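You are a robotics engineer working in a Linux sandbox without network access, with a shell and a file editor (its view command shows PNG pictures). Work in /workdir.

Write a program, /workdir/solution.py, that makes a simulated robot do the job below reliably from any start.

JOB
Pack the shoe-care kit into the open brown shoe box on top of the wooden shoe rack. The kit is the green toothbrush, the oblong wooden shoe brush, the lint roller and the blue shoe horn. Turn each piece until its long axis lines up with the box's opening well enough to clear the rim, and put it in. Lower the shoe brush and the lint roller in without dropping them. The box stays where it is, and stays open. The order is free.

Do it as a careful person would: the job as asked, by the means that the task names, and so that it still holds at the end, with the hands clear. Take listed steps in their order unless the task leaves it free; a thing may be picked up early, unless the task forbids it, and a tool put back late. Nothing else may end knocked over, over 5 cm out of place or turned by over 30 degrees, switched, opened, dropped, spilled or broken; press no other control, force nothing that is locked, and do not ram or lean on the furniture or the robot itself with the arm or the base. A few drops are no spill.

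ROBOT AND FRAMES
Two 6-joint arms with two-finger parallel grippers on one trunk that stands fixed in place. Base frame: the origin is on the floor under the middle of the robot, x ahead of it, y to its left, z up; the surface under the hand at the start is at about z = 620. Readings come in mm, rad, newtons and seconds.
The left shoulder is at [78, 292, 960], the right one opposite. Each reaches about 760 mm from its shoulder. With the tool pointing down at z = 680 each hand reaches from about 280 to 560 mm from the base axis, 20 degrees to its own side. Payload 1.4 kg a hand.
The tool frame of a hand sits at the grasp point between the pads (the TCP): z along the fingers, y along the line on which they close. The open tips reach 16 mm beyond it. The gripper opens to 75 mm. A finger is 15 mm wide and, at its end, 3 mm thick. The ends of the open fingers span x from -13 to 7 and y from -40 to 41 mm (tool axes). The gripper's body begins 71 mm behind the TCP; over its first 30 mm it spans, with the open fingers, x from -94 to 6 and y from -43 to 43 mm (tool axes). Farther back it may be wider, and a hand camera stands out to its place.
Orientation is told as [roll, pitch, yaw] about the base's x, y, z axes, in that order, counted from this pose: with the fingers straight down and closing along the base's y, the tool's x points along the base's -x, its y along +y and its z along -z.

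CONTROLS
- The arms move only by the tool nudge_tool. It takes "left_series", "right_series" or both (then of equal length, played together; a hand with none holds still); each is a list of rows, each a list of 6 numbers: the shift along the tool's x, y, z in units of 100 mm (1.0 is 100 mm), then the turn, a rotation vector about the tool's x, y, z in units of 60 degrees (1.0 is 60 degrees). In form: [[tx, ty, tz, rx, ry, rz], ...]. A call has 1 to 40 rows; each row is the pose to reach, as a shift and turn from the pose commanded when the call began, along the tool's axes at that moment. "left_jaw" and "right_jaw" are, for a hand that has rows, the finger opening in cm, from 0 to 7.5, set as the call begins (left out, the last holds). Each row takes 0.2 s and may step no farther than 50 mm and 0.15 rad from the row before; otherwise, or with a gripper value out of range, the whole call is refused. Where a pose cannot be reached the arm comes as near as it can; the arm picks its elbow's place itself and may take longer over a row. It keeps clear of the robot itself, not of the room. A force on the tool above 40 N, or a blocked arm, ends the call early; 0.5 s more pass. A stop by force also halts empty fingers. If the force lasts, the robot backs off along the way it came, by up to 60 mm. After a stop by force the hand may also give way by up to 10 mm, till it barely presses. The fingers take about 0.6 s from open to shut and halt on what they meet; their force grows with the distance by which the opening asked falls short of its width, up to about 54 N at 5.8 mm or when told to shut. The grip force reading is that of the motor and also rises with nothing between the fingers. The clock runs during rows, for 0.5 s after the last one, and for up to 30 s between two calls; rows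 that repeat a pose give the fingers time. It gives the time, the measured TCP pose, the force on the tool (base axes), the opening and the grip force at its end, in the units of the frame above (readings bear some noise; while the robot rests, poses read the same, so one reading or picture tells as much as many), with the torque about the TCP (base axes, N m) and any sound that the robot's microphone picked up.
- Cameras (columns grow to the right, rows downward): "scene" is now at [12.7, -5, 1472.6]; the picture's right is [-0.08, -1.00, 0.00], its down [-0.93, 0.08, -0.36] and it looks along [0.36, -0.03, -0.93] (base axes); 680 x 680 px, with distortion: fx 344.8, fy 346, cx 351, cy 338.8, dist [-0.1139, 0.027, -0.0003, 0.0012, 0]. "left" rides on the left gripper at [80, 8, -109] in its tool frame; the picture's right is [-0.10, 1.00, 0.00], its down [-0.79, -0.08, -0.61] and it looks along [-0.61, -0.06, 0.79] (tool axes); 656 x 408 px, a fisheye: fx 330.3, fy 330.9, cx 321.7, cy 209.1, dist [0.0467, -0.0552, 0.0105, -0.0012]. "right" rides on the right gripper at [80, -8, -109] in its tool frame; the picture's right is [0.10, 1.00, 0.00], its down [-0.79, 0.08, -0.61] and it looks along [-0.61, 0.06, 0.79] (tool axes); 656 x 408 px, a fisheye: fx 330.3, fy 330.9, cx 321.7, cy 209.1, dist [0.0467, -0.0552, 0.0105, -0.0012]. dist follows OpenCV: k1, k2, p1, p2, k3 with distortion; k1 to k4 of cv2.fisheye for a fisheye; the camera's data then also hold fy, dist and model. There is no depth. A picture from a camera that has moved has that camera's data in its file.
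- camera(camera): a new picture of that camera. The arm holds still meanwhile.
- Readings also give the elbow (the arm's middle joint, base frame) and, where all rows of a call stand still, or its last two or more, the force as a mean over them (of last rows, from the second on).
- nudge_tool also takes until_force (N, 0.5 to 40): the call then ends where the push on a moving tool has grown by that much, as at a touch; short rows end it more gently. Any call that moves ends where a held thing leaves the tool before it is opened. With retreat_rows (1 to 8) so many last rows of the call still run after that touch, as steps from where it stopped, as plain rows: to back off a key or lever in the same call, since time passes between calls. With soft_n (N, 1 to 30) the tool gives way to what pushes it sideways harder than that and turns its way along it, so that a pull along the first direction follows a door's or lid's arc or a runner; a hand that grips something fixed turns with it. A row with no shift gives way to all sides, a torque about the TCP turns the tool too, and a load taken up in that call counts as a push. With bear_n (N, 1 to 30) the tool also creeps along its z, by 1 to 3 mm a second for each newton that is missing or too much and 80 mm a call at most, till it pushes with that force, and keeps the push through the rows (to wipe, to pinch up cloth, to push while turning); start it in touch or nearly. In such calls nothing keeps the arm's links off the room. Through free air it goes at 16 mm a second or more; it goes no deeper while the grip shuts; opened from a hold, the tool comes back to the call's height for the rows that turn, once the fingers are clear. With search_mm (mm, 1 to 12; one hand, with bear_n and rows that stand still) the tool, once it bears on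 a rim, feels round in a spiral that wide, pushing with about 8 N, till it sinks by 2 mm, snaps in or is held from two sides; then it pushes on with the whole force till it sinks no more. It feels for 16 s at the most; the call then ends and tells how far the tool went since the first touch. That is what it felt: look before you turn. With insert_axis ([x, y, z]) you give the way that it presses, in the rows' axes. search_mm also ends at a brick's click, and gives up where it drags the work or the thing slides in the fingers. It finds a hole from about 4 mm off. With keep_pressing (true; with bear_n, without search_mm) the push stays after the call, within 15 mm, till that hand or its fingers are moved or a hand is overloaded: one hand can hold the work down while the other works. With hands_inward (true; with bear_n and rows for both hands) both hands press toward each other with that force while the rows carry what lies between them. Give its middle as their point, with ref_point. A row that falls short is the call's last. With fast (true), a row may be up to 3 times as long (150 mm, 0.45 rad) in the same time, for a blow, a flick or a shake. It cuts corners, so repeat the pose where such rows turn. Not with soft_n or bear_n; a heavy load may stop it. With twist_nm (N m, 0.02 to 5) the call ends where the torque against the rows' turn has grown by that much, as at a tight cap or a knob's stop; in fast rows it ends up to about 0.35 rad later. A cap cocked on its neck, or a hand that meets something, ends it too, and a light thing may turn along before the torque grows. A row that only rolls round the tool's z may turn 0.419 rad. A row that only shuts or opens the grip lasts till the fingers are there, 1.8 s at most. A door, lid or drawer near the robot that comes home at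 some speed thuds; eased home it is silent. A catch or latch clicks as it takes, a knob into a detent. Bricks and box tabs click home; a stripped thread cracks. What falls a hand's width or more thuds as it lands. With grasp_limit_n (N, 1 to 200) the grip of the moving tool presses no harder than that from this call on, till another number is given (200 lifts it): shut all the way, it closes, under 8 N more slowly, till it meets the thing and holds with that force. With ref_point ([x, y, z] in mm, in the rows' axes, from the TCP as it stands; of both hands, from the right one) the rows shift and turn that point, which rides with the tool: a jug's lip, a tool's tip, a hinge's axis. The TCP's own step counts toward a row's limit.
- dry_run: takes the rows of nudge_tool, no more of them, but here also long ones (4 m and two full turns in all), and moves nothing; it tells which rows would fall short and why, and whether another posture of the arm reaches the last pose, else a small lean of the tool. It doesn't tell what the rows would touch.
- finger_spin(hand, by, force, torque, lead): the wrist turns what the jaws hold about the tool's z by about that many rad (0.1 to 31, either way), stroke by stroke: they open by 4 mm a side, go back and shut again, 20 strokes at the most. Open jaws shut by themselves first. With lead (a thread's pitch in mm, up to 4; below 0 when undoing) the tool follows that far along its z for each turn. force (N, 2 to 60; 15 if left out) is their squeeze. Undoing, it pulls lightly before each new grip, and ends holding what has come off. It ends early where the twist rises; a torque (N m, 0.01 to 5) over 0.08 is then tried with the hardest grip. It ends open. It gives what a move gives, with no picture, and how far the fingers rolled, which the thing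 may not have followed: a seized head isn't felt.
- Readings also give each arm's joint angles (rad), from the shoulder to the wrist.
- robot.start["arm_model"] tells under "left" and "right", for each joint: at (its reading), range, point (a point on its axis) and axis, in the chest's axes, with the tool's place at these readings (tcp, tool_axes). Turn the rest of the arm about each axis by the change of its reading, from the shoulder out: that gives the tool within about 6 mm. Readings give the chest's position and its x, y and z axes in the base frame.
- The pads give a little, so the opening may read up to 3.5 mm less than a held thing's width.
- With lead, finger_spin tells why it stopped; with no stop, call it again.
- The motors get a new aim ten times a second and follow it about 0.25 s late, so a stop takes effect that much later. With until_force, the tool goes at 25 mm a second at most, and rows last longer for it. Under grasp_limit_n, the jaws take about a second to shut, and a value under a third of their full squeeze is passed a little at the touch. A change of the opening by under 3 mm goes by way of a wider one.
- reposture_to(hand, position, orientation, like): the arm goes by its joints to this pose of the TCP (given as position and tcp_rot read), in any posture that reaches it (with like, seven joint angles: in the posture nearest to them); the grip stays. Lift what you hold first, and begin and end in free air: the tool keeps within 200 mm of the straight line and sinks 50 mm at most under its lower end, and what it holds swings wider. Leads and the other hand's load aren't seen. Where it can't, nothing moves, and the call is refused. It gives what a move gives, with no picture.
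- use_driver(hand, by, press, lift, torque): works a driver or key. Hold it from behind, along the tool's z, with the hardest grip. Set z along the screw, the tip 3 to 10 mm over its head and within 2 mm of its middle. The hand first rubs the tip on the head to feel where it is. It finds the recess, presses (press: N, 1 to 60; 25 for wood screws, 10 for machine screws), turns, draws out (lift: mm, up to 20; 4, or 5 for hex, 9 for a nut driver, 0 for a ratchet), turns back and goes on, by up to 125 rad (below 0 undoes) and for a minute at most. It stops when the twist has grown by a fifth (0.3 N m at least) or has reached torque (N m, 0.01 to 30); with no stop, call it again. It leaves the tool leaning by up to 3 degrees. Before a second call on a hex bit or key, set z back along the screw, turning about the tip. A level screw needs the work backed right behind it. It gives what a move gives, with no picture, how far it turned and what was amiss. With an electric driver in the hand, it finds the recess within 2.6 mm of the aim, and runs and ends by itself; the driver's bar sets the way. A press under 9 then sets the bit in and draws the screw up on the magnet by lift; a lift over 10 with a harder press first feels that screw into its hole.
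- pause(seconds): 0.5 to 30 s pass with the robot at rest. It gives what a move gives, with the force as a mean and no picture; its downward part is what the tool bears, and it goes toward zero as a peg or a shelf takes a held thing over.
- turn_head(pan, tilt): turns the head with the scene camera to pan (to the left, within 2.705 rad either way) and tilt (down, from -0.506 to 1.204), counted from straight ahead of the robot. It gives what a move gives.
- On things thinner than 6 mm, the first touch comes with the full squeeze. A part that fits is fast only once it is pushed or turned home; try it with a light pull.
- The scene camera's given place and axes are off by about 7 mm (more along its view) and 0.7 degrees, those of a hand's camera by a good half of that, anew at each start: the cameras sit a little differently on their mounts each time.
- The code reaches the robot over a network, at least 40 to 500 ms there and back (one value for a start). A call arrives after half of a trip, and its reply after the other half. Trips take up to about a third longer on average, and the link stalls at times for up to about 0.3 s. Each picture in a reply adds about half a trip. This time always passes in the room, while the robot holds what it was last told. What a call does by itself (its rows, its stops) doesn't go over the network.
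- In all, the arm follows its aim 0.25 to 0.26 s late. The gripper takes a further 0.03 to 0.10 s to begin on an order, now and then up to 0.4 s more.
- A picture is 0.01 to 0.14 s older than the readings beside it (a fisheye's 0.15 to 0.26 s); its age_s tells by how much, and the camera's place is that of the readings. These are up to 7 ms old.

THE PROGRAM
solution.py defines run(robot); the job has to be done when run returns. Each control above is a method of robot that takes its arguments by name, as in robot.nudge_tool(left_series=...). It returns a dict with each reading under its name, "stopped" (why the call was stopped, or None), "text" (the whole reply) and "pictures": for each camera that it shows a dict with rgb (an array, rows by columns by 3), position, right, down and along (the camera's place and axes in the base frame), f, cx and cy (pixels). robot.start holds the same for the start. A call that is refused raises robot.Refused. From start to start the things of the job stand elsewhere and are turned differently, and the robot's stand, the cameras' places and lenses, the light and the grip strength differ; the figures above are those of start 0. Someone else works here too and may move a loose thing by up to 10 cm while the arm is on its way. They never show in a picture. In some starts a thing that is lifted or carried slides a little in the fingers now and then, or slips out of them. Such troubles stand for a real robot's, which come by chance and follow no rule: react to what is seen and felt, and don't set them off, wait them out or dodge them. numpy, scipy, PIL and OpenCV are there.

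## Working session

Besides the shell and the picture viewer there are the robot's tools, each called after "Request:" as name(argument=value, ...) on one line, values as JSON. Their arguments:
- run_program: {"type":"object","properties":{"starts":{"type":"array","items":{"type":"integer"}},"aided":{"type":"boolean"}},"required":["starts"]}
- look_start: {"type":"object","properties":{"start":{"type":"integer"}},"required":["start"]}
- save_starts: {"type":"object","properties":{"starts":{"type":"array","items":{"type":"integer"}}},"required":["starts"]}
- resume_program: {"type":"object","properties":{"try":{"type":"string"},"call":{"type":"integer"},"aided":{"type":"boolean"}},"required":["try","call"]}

Start 0 reads:
t: 0.0
left_position: [361.8, 156.0, 927.7]
left_tcp_rot: [0.01, 0.002, -0.002]
left_wrist_force: [0.2, 0.2, 0.2]
left_torque: [-0.02, 0.03, 0.0]
left_width: 75.0
left_finger_force: 0.1
left_joint angles: [0.398, 0.414, 0.0, 1.532, 1.203, 1.58, 0.398]
left_elbow: [175.9, 251.0, 1201.9]
right_position: [293.4, -159.8, 972.9]
right_tcp_rot: [0.009, -0.002, -0.004]
right_wrist_force: [-0.2, -1.1, 0.3]
right_torque: [-0.01, 0.0, -0.04]
right_width: 75.0
right_finger_force: 0.1
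right_joint angles: [0.464, 0.143, 0.0, 1.7, 1.293, 1.564, 0.468]
right_elbow: [111.1, -274.0, 1221.0]
chest position: [0.2, 0.1, 959.9]
chest axes: [[1.0, -0.0004, 0.0], [0.0004, 1.0, 0.0], [0.0, 0.0, 1.0]]
head pan, tilt: [-0.084, 1.201]
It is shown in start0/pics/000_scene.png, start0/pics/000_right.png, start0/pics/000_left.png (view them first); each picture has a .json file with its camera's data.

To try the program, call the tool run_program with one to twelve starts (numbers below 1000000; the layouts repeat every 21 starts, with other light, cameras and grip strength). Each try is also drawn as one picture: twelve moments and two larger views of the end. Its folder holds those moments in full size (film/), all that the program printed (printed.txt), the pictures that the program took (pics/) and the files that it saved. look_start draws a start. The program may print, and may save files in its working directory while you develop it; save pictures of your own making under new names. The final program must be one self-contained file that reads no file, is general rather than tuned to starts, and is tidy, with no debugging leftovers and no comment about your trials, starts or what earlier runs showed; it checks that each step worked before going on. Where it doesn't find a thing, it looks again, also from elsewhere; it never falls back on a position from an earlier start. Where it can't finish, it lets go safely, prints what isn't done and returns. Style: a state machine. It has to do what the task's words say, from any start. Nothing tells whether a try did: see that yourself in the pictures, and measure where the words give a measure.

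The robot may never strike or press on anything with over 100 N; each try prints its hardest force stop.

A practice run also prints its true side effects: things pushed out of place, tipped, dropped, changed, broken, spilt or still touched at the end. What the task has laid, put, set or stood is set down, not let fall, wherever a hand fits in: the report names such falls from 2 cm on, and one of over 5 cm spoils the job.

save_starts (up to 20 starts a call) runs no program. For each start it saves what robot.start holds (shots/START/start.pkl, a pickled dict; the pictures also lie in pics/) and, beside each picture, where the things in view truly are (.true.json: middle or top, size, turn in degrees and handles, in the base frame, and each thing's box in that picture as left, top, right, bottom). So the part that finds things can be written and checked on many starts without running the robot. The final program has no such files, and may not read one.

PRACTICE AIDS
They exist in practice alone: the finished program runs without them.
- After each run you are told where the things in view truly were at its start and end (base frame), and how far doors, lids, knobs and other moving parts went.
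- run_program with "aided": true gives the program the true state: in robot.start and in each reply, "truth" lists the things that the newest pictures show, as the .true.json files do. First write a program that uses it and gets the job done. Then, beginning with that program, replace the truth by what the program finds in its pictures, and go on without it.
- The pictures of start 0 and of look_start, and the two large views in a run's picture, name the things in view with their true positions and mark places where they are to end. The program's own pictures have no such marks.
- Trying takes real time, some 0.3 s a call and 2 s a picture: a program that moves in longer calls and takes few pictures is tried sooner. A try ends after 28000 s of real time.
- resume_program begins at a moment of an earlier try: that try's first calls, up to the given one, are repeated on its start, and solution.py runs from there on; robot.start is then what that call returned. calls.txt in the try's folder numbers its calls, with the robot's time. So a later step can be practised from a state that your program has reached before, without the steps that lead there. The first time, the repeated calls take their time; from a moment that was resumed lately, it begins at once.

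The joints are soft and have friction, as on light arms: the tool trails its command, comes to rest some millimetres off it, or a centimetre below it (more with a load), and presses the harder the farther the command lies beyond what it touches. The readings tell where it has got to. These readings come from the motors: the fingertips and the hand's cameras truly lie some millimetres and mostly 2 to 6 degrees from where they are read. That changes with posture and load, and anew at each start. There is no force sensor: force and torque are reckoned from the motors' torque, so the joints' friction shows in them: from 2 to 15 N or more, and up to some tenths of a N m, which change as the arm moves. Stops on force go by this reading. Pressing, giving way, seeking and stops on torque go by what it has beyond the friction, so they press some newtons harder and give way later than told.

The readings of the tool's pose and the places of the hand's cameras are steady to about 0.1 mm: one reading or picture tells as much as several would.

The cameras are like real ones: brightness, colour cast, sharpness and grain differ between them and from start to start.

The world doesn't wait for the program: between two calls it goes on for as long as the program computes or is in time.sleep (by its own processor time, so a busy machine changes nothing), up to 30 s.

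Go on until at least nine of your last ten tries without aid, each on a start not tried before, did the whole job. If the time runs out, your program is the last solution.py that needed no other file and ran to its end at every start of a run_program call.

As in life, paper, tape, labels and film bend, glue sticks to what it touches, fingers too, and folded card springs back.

```bash
cd /workdir; ls -laR . | head -50; cat start0/pics/*.json; nproc; free -g; python3 -c "import cv2, scipy, numpy; print(cv2.__version__, scipy.__version__, numpy.__version__)"; pip list 2>/dev/null
```

```text
.:
total 16
drwxr-xr-x  4 agent agent 4096 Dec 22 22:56 .
drwxr-xr-x 22 root  root  4096 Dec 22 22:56 ..
drwxr-xr-x  2 agent agent 4096 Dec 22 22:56 pics
drwxr-xr-x  3 agent agent 4096 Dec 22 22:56 start0

./pics:
total 8
drwxr-xr-x 2 agent agent 4096 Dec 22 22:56 .
drwxr-xr-x 4 agent agent 4096 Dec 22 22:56 ..

./start0:
total 12
drwxr-xr-x 3 agent agent 4096 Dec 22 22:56 .
drwxr-xr-x 4 agent agent 4096 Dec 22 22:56 ..
drwxr-xr-x 2 agent agent 4096 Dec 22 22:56 pics

./start0/pics:
total 1196
drwxr-xr-x 2 agent agent   4096 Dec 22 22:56 .
drwxr-xr-x 3 agent agent   4096 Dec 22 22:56 ..
-rw-r--r-- 1 agent agent    273 Jan  1  1970 000_left.json
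-rw-r--r-- 1 agent agent 275451 Jan  1  1970 000_left.png
-rw-r--r-- 1 agent agent    273 Jan  1  1970 000_right.json
-rw-r--r-- 1 agent agent 346863 Jan  1  1970 000_right.png
-rw-r--r-- 1 agent agent    272 Jan  1  1970 000_scene.json
-rw-r--r-- 1 agent agent 573510 Jan  1  1970 000_scene.png
{"position": [282.5, 162.9, 1036.9], "right": [0.0987, 0.9951, 0.0097], "down": [0.788, -0.0841, 0.6099], "along": [0.6077, -0.0525, -0.7924], "f": 330.3, "cx": 321.7, "cy": 209.1, "fy": 330.9, "dist": [0.0467, -0.0552, 0.0105, -0.0012], "model": "fisheye", "age_s": 0.262}{"position": [212.2, -168.2, 1082.0], "right": [-0.0935, 0.9956, 0.0084], "down": [0.7862, 0.0686, 0.6142], "along": [0.6109, 0.064, -0.7891], "f": 330.3, "cx": 321.7, "cy": 209.1, "fy": 330.9, "dist": [0.0467, -0.0552, 0.0105, -0.0012], "model": "fisheye", "age_s": 0.244}{"position": [12.7, -5.0, 1472.6], "right": [-0.0843, -0.9964, 0.0], "down": [-0.9287, 0.0786, -0.3624], "along": [0.3611, -0.0306, -0.932], "f": 344.8, "cx": 351.0, "cy": 338.8, "fy": 346.0, "dist": [-0.1139, 0.027, -0.0003, 0.0012, 0], "model": "radial", "age_s": 0.029}2
               total        used        free      shared  buff/cache   available
Mem:               3           0           3           0           0           3
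Swap:              0           0           0
4.12.0 1.16.1 2.3.5
```

View /workdir/start0/pics/000_scene.png

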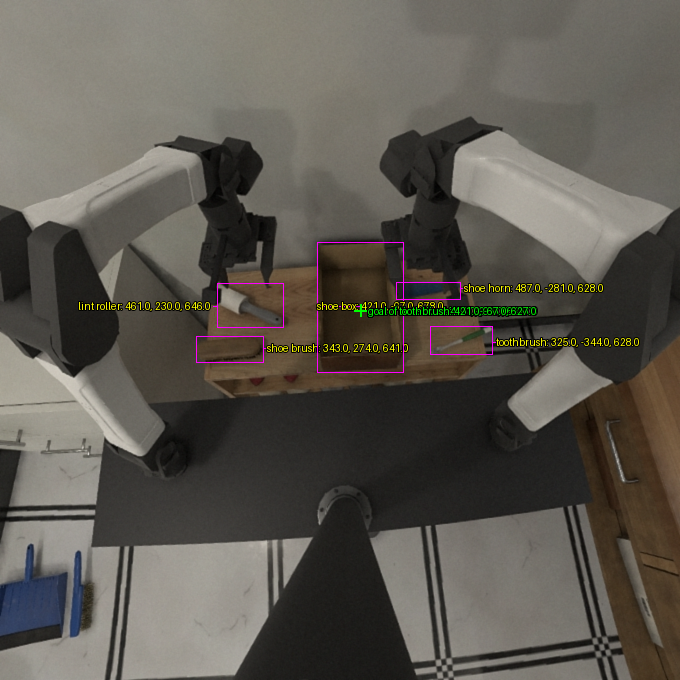

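View /workdir/start0/pics/000_right.png

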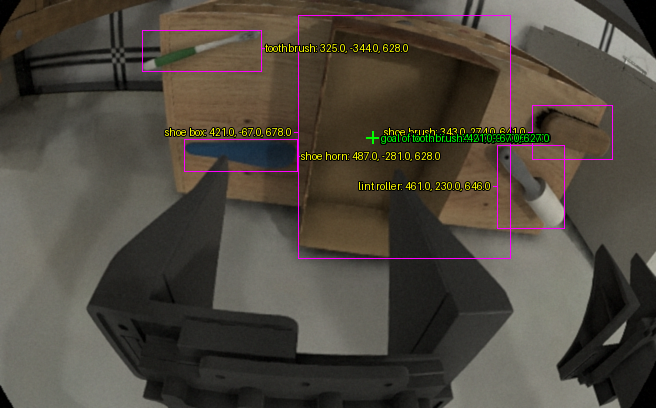

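View /workdir/start0/pics/000_left.png

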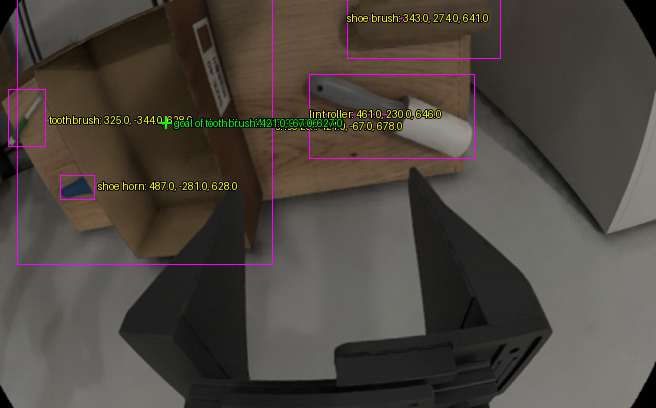

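Request:
save_starts(starts=[0,1,2,3,4,5,6,7,8,9,10,11,12,13,14,15,16,17,18,19])

```text
shots/0: start.pkl, pics/000_scene.true.json, pics/000_right.true.json, pics/000_left.true.json
shots/1: start.pkl, pics/000_scene.true.json, pics/000_right.true.json, pics/000_left.true.json
shots/2: start.pkl, pics/000_scene.true.json, pics/000_right.true.json, pics/000_left.true.json
shots/3: start.pkl, pics/000_scene.true.json, pics/000_right.true.json, pics/000_left.true.json
shots/4: start.pkl, pics/000_scene.true.json, pics/000_right.true.json, pics/000_left.true.json
shots/5: start.pkl, pics/000_scene.true.json, pics/000_right.true.json, pics/000_left.true.json
shots/6: start.pkl, pics/000_scene.true.json, pics/000_right.true.json, pics/000_left.true.json
shots/7: start.pkl, pics/000_scene.true.json, pics/000_right.true.json, pics/000_left.true.json
shots/8: start.pkl, pics/000_scene.true.json, pics/000_right.true.json, pics/000_left.true.json
shots/9: start.pkl, pics/000_scene.true.json, pics/000_right.true.json, pics/000_left.true.json
shots/10: start.pkl, pics/000_scene.true.json, pics/000_right.true.json, pics/000_left.true.json
shots/11: start.pkl, pics/000_scene.true.json, pics/000_right.true.json, pics/000_left.true.json
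shots/12: start.pkl, pics/000_scene.true.json, pics/000_right.true.json, pics/000_left.true.json
shots/13: start.pkl, pics/000_scene.true.json, pics/000_right.true.json, pics/000_left.true.json
shots/14: start.pkl, pics/000_scene.true.json, pics/000_right.true.json, pics/000_left.true.json
shots/15: start.pkl, pics/000_scene.true.json, pics/000_right.true.json, pics/000_left.true.json
shots/16: start.pkl, pics/000_scene.true.json, pics/000_right.true.json, pics/000_left.true.json
shots/17: start.pkl, pics/000_scene.true.json, pics/000_right.true.json, pics/000_left.true.json
shots/18: start.pkl, pics/000_scene.true.json, pics/000_right.true.json, pics/000_left.true.json
shots/19: start.pkl, pics/000_scene.true.json, pics/000_right.true.json, pics/000_left.true.json
```

```bash
cd /workdir; ls shots/0 shots/0/pics; cat shots/0/pics/000_scene.true.json; echo; python3 -c "
import pickle
s=pickle.load(open('shots/0/start.pkl','rb'))
for k,v in s.items():
    if k=='pictures':
        for c,p in v.items(): print(c,{a:(b if a!='rgb' else b.shape) for a,b in p.items()})
    else: print(k,':',v)
"
```

```text
shots/0:
pics
start.pkl

shots/0/pics:
000_left.json
000_left.png
000_left.true.json
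000_right.json
000_right.png
000_right.true.json
000_scene.json
000_scene.png
000_scene.true.json
{"time_s": 0.0, "things": [{"name": "shoe brush", "centre": [343.0, 274.0, 641.0], "size": [165.0, 50.0, 42.0], "yaw": -89.0, "tilt": 0, "foot_top_z": [620.0, 661.0], "box": [196, 336, 263, 362]}, {"name": "shoe box", "centre": [421.0, -67.0, 678.0], "size": [311.0, 191.0, 116.0], "yaw": 178.0, "tilt": 0, "foot_top_z": [620.0, 736.0], "box": [317, 242, 403, 372]}, {"name": "lint roller", "centre": [461.0, 230.0, 646.0], "size": [217.0, 51.0, 51.0], "yaw": 60.0, "tilt": 0, "foot_top_z": [620.0, 671.0], "handles": [[433.0, 181.0, 646.0]], "box": [217, 283, 283, 327]}, {"name": "shoe horn", "centre": [487.0, -281.0, 628.0], "size": [49.0, 190.0, 16.0], "yaw": -176.0, "tilt": 0, "foot_top_z": [620.0, 636.0], "box": [396, 282, 460, 299]}, {"name": "toothbrush", "centre": [325.0, -344.0, 628.0], "size": [190.0, 15.0, 17.0], "yaw": 107.0, "tilt": 0, "foot_top_z": [620.0, 637.0], "handles": [[336.0, -380.0, 624.0]], "box": [430, 326, 492, 354]}]}
stopped : None
text : t: 0.0
left_position: [361.8, 156.0, 927.7]
left_tcp_rot: [0.01, 0.002, -0.002]
left_wrist_force: [0.2, 0.2, 0.2]
left_torque: [-0.02, 0.03, 0.0]
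left_width: 75.0
left_finger_force: 0.1
left_joint angles: [0.398, 0.414, 0.0, 1.532, 1.203, 1.58, 0.398]
left_elbow: [175.9, 251.0, 1201.9]
right_position: [293.4, -159.8, 972.9]
right_tcp_rot: [0.009, -0.002, -0.004]
right_wrist_force: [-0.2, -1.1, 0.3]
right_torque: [-0.01, 0.0, -0.04]
right_width: 75.0
right_finger_force: 0.1
right_joint angles: [0.464, 0.143, 0.0, 1.7, 1.293, 1.564, 0.468]
right_elbow: [111.1, -274.0, 1221.0]
chest position: [0.2, 0.1, 959.9]
chest axes: [[1.0, -0.0004, 0.0], [0.0004, 1.0, 0.0], [0.0, 0.0, 1.0]]
head pan, tilt: [-0.084, 1.201]
t : 0.0
left_position : [361.8, 156.0, 927.7]
left_tcp_rot : [0.01, 0.002, -0.002]
left_wrist_force : [0.2, 0.2, 0.2]
left_torque : [-0.02, 0.03, 0.0]
left_width : 75.0
left_finger_force : 0.1
left_joint angles : [0.398, 0.414, 0.0, 1.532, 1.203, 1.58, 0.398]
left_elbow : [175.9, 251.0, 1201.9]
right_position : [293.4, -159.8, 972.9]
right_tcp_rot : [0.009, -0.002, -0.004]
right_wrist_force : [-0.2, -1.1, 0.3]
right_torque : [-0.01, 0.0, -0.04]
right_width : 75.0
right_finger_force : 0.1
right_joint angles : [0.464, 0.143, 0.0, 1.7, 1.293, 1.564, 0.468]
right_elbow : [111.1, -274.0, 1221.0]
chest position : [0.2, 0.1, 959.9]
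chest axes : [[1.0, -0.0004, 0.0], [0.0004, 1.0, 0.0], [0.0, 0.0, 1.0]]
head pan, tilt : [-0.084, 1.201]
scene {'position': array([  12.7,   -5. , 1472.6]), 'right': array([-0.0843, -0.9964,  0.    ]), 'down': array([-0.9287,  0.0786, -0.3624]), 'along': array([ 0.3611, -0.0306, -0.932 ]), 'f': 344.8, 'cx': 351.0, 'cy': 338.8, 'fy': 346.0, 'dist': array([-0.1139,  0.027 , -0.0003,  0.0012,  0.    ]), 'model': 'radial', 'age_s': 0.029, 'rgb': (680, 680, 3)}
right {'position': array([ 212.2, -168.2, 1082. ]), 'right': array([-0.0935,  0.9956,  0.0084]), 'down': array([0.7862, 0.0686, 0.6142]), 'along': array([ 0.6109,  0.064 , -0.7891]), 'f': 330.3, 'cx': 321.7, 'cy': 209.1, 'fy': 330.9, 'dist': array([ 0.0467, -0.0552,  0.0105, -0.0012]), 'model': 'fisheye', 'age_s': 0.244, 'rgb': (408, 656, 3)}
left {'position': array([ 282.5,  162.9, 1036.9]), 'right': array([0.0987, 0.9951, 0.0097]), 'down': array([ 0.788 , -0.0841,  0.6099]), 'along': array([ 0.6077, -0.0525, -0.7924]), 'f': 330.3, 'cx': 321.7, 'cy': 209.1, 'fy': 330.9, 'dist': array([ 0.0467, -0.0552,  0.0105, -0.0012]), 'model': 'fisheye', 'age_s': 0.262, 'rgb': (408, 656, 3)}
arm_model : {'left': {'at': [0.39794, 0.41312, 0.0, 1.53222, 1.20201, 1.57882, 0.39724], 'range': [[-2.58309, 3.01942], [-1.53589, 2.05949], [0.0, 0.0], [0.03491, 3.05433], [-1.53589, 1.53589], [0.03491, 3.10669], [-2.05949, 2.05949]], 'point': [[60.0, 300.0, -40.9], [78.4, 292.2, 0.0], [78.4, 292.2, 0.0], [176.2, 251.2, 241.8], [406.6, 154.3, 208.0], [442.6, 139.2, 133.7], [406.1, 154.8, 98.7]], 'axis': [[0.0, 0.0, -1.0], [0.3875, 0.9219, 0.0], [0.0, 0.0, 0.0], [0.3875, 0.9219, 0.0], [0.3875, 0.9219, 0.0], [0.9219, -0.3875, -0.0059], [0.0023, -0.0097, 1.0]], 'slides': [False, False, False, False, False, False, False], 'tcp': [361.8, 156.1, -32.2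], 'tool_axes': [[-1.0, 0.0007, 0.0023], [0.0007, 1.0, 0.0097], [-0.0023, 0.0097, -1.0]]}, 'right': {'at': [0.46443, 0.14277, 0.0, 1.69978, 1.29364, 1.56399, 0.4681], 'range': [[-2.58309, 3.01942], [-1.53589, 2.05949], [0.0, 0.0], [0.03491, 3.05433], [-1.53589, 1.53589], [0.03491, 3.10669], [-2.05949, 2.05949]], 'point': [[60.0, -300.0, -40.9], [77.9, -291.0, 0.0], [77.9, -291.0, 0.0], [111.5, -274.2, 261.3], [336.9, -161.2, 253.3], [372.5, -143.4, 179.5], [337.3, -160.8, 144.0]], 'axis': [[0.0, 0.0, 1.0], [-0.448, 0.8941, 0.0], [0.0, 0.0, 0.0], [-0.448, 0.8941, 0.0], [-0.448, 0.8941, 0.0], [-0.894, -0.448, -0.0053], [0.0017, 0.0085, -1.0]], 'slides': [False, False, False, False, False, False, False], 'tcp': [293.5, -159.5, 13.0], 'tool_axes': [[-1.0, 0.0035, -0.0016], [0.0035, 1.0, 0.0085], [0.0017, 0.0085, -1.0]]}}
```

Request:
save_starts(starts=[20,21,22,23,24,25,26,27,28,29,30,31,32,33,34,35,36,37,38,39])

```text
shots/20: start.pkl, pics/000_scene.true.json, pics/000_right.true.json, pics/000_left.true.json
shots/21: start.pkl, pics/000_scene.true.json, pics/000_right.true.json, pics/000_left.true.json
shots/22: start.pkl, pics/000_scene.true.json, pics/000_right.true.json, pics/000_left.true.json
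shots/23: start.pkl, pics/000_scene.true.json, pics/000_right.true.json, pics/000_left.true.json
shots/24: start.pkl, pics/000_scene.true.json, pics/000_right.true.json, pics/000_left.true.json
shots/25: start.pkl, pics/000_scene.true.json, pics/000_right.true.json, pics/000_left.true.json
shots/26: start.pkl, pics/000_scene.true.json, pics/000_right.true.json, pics/000_left.true.json
shots/27: start.pkl, pics/000_scene.true.json, pics/000_right.true.json, pics/000_left.true.json
shots/28: start.pkl, pics/000_scene.true.json, pics/000_right.true.json, pics/000_left.true.json
shots/29: start.pkl, pics/000_scene.true.json, pics/000_right.true.json, pics/000_left.true.json
shots/30: start.pkl, pics/000_scene.true.json, pics/000_right.true.json, pics/000_left.true.json
shots/31: start.pkl, pics/000_scene.true.json, pics/000_right.true.json, pics/000_left.true.json
shots/32: start.pkl, pics/000_scene.true.json, pics/000_right.true.json, pics/000_left.true.json
shots/33: start.pkl, pics/000_scene.true.json, pics/000_right.true.json, pics/000_left.true.json
shots/34: start.pkl, pics/000_scene.true.json, pics/000_right.true.json, pics/000_left.true.json
shots/35: start.pkl, pics/000_scene.true.json, pics/000_right.true.json, pics/000_left.true.json
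shots/36: start.pkl, pics/000_scene.true.json, pics/000_right.true.json, pics/000_left.true.json
shots/37: start.pkl, pics/000_scene.true.json, pics/000_right.true.json, pics/000_left.true.json
shots/38: start.pkl, pics/000_scene.true.json, pics/000_right.true.json, pics/000_left.true.json
shots/39: start.pkl, pics/000_scene.true.json, pics/000_right.true.json, pics/000_left.true.json
```

```bash
cd /workdir; python3 -c "
import json,pickle
for i in range(40):
    t=json.load(open(f'shots/{i}/pics/000_scene.true.json'))
    s=pickle.load(open(f'shots/{i}/start.pkl','rb'))
    print(i, s['left_position'], s['right_position'], s['head pan, tilt'], s['pictures']['scene']['position'])
    if i<23:
      for th in sorted(t['things'],key=lambda a:a['name']): print('    ',th['name'],th['centre'],th['size'],th['yaw'],th['tilt'],th['foot_top_z'],th.get('handles'))
"
python3 -c "
from PIL import Image
for k in range(2):
    im=Image.new('RGB',(4*480,3*330))
    for j in range(12):
        i=k*12+j
        a=Image.open(f'shots/{i}/pics/000_scene.png').crop((180,200,520,434)).resize((480,330),Image.LANCZOS)
        im.paste(a,((j%4)*480,(j//4)*330))
    im.save(f'/tmp/sheet{k}.png')
"
```

```text
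0 [361.8, 156.0, 927.7] [293.4, -159.8, 972.9] [-0.084, 1.201] [  12.7   -5.  1472.6]
     lint roller [461.0, 230.0, 646.0] [217.0, 51.0, 51.0] 60.0 0 [620.0, 671.0] [[433.0, 181.0, 646.0]]
     shoe box [421.0, -67.0, 678.0] [311.0, 191.0, 116.0] 178.0 0 [620.0, 736.0] None
     shoe brush [343.0, 274.0, 641.0] [165.0, 50.0, 42.0] -89.0 0 [620.0, 661.0] None
     shoe horn [487.0, -281.0, 628.0] [49.0, 190.0, 16.0] -176.0 0 [620.0, 636.0] None
     toothbrush [325.0, -344.0, 628.0] [190.0, 15.0, 17.0] 107.0 0 [620.0, 637.0] [[336.0, -380.0, 624.0]]
1 [370.9, 134.8, 928.7] [254.1, -95.6, 1005.1] [0.133, 1.154] [  16.1    8.4 1475.4]
     lint roller [495.0, 317.0, 646.0] [217.0, 51.0, 51.0] -99.0 0 [620.0, 671.0] [[504.0, 373.0, 646.0]]
     shoe box [396.0, 19.0, 678.0] [311.0, 191.0, 116.0] -169.0 0 [620.0, 736.0] None
     shoe brush [336.0, 303.0, 641.0] [165.0, 50.0, 42.0] -99.0 0 [620.0, 661.0] None
     shoe horn [404.0, -264.0, 628.0] [49.0, 190.0, 16.0] -180.0 0 [620.0, 636.0] None
     toothbrush [310.0, -254.0, 628.0] [190.0, 15.0, 17.0] 54.0 0 [620.0, 637.0] [[288.0, -285.0, 624.0]]
2 [355.8, 170.5, 927.4] [254.8, -94.5, 1008.1] [-0.127, 1.201] [  12.4   -7.5 1472.5]
     lint roller [463.0, 305.0, 646.0] [217.0, 51.0, 51.0] -90.0 0 [620.0, 671.0] [[463.0, 361.0, 646.0]]
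     shoe box [430.0, 20.0, 678.0] [311.0, 191.0, 116.0] -90.0 0 [620.0, 736.0] None
     shoe brush [341.0, 338.0, 641.0] [165.0, 50.0, 42.0] -7.0 0 [620.0, 661.0] None
     shoe horn [310.0, -281.0, 628.0] [49.0, 190.0, 16.0] 18.0 0 [620.0, 636.0] None
     toothbrush [517.0, -310.0, 628.0] [190.0, 15.0, 17.0] 37.0 0 [620.0, 637.0] [[486.0, -333.0, 624.0]]
3 [289.3, 168.3, 995.4] [370.3, -134.6, 927.8] [-0.103, 1.114] [  19.4   -6.8 1478. ]
     lint roller [555.0, 308.0, 646.0] [217.0, 51.0, 51.0] -97.0 0 [620.0, 671.0] [[562.0, 364.0, 646.0]]
     shoe box [430.0, 20.0, 678.0] [311.0, 191.0, 116.0] -90.0 0 [620.0, 736.0] None
     shoe brush [344.0, 275.0, 641.0] [165.0, 50.0, 42.0] 71.0 0 [620.0, 661.0] None
     shoe horn [395.0, -233.0, 628.0] [49.0, 190.0, 16.0] 180.0 0 [620.0, 636.0] None
     toothbrush [506.0, -278.0, 628.0] [190.0, 15.0, 17.0] -51.0 0 [620.0, 637.0] [[482.0, -249.0, 624.0]]
4 [250.2, 106.5, 1017.4] [323.1, -84.0, 959.6] [0.077, 1.1] [  20.7    5.1 1478.9]
     lint roller [516.0, 322.0, 646.0] [217.0, 51.0, 51.0] -129.0 0 [620.0, 671.0] [[552.0, 365.0, 646.0]]
     shoe box [415.0, 28.0, 678.0] [311.0, 191.0, 116.0] 166.0 0 [620.0, 736.0] None
     shoe brush [336.0, 311.0, 641.0] [165.0, 50.0, 42.0] -61.0 0 [620.0, 661.0] None
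     shoe horn [339.0, -212.0, 628.0] [49.0, 190.0, 16.0] -6.0 0 [620.0, 636.0] None
     toothbrush [483.0, -222.0, 628.0] [190.0, 15.0, 17.0] 14.0 0 [620.0, 637.0] [[446.0, -231.0, 624.0]]
5 [315.6, 105.0, 986.8] [310.8, -120.4, 988.9] [-0.049, 1.171] [  15.    -3.  1474.2]
     lint roller [463.0, 305.0, 646.0] [217.0, 51.0, 51.0] -90.0 0 [620.0, 671.0] [[463.0, 361.0, 646.0]]
     shoe box [432.0, -14.0, 678.0] [311.0, 191.0, 116.0] -1.0 0 [620.0, 736.0] None
     shoe brush [351.0, 296.0, 641.0] [165.0, 50.0, 42.0] 94.0 0 [620.0, 661.0] None
     shoe horn [346.0, -254.0, 628.0] [49.0, 190.0, 16.0] 16.0 0 [620.0, 636.0] None
     toothbrush [489.0, -294.0, 628.0] [190.0, 15.0, 17.0] -78.0 0 [620.0, 637.0] [[481.0, -257.0, 624.0]]
6 [309.0, 126.1, 948.4] [314.5, -108.4, 952.9] [0.003, 0.96] [3.0700e+01 2.0000e-01 1.4888e+03]
     lint roller [463.0, 305.0, 646.0] [217.0, 51.0, 51.0] -90.0 0 [620.0, 671.0] [[463.0, 361.0, 646.0]]
     shoe box [430.0, 20.0, 678.0] [311.0, 191.0, 116.0] -90.0 0 [620.0, 736.0] None
     shoe brush [370.0, 328.0, 641.0] [165.0, 50.0, 42.0] -82.0 0 [620.0, 661.0] None
     shoe horn [324.0, -257.0, 628.0] [49.0, 190.0, 16.0] -5.0 0 [620.0, 636.0] None
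     toothbrush [509.0, -284.0, 628.0] [190.0, 15.0, 17.0] -131.0 0 [620.0, 637.0] [[534.0, -256.0, 624.0]]
7 [356.8, 170.0, 928.0] [254.1, -98.3, 1010.1] [0.246, 1.0] [  25.8   18.1 1486. ]
     lint roller [532.0, 311.0, 646.0] [217.0, 51.0, 51.0] 116.0 0 [620.0, 671.0] [[557.0, 260.0, 646.0]]
     shoe box [419.0, 48.0, 678.0] [311.0, 191.0, 116.0] 169.0 0 [620.0, 736.0] None
     shoe brush [378.0, 318.0, 641.0] [165.0, 50.0, 42.0] 120.0 0 [620.0, 661.0] None
     shoe horn [395.0, -233.0, 628.0] [49.0, 190.0, 16.0] -180.0 0 [620.0, 636.0] None
     toothbrush [311.0, -222.0, 628.0] [190.0, 15.0, 17.0] 71.0 0 [620.0, 637.0] [[299.0, -258.0, 624.0]]
8 [378.0, 193.7, 961.5] [352.6, -175.1, 954.4] [-0.045, 1.201] [  12.8   -2.7 1472.5]
     lint roller [546.0, 303.0, 646.0] [217.0, 51.0, 51.0] -90.0 0 [620.0, 671.0] [[546.0, 359.0, 646.0]]
     shoe box [411.0, 54.0, 678.0] [311.0, 191.0, 116.0] 174.0 0 [620.0, 736.0] None
     shoe brush [335.0, 242.0, 641.0] [165.0, 50.0, 42.0] 11.0 0 [620.0, 661.0] None
     shoe horn [484.0, -256.0, 628.0] [49.0, 190.0, 16.0] 173.0 0 [620.0, 636.0] None
     toothbrush [329.0, -306.0, 628.0] [190.0, 15.0, 17.0] 34.0 0 [620.0, 637.0] [[298.0, -327.0, 624.0]]
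9 [312.1, 121.0, 954.9] [361.5, -157.8, 927.7] [0.08, 1.201] [  12.7    4.7 1472.6]
     lint roller [463.0, 305.0, 646.0] [217.0, 51.0, 51.0] -90.0 0 [620.0, 671.0] [[463.0, 361.0, 646.0]]
     shoe box [421.0, 23.0, 678.0] [311.0, 191.0, 116.0] -174.0 0 [620.0, 736.0] None
     shoe brush [340.0, 278.0, 641.0] [165.0, 50.0, 42.0] 27.0 0 [620.0, 661.0] None
     shoe horn [311.0, -278.0, 628.0] [49.0, 190.0, 16.0] -2.0 0 [620.0, 636.0] None
     toothbrush [446.0, -297.0, 628.0] [190.0, 15.0, 17.0] 79.0 0 [620.0, 637.0] [[439.0, -334.0, 624.0]]
10 [274.9, 444.7, 989.0] [340.2, -199.1, 927.3] [0.143, 1.087] [  21.1    9.7 1479.7]
     bunch of keys [392.0, 690.0, 803.0] [70.0, 64.0, 7.0] -60.0 0 [800.0, 807.0] None
     lint roller [513.0, 255.0, 646.0] [217.0, 51.0, 51.0] -90.0 0 [620.0, 671.0] [[513.0, 311.0, 646.0]]Traceback (most recent call last):
  File "<string>", line 8, in <module>
    for th in sorted(t['things'],key=lambda a:a['name']): print('    ',th['name'],th['centre'],th['size'],th['yaw'],th['tilt'],th['foot_top_z'],th.get('handles'))
                                                                                               ~~^^^^^^^^
KeyError: 'size'
```

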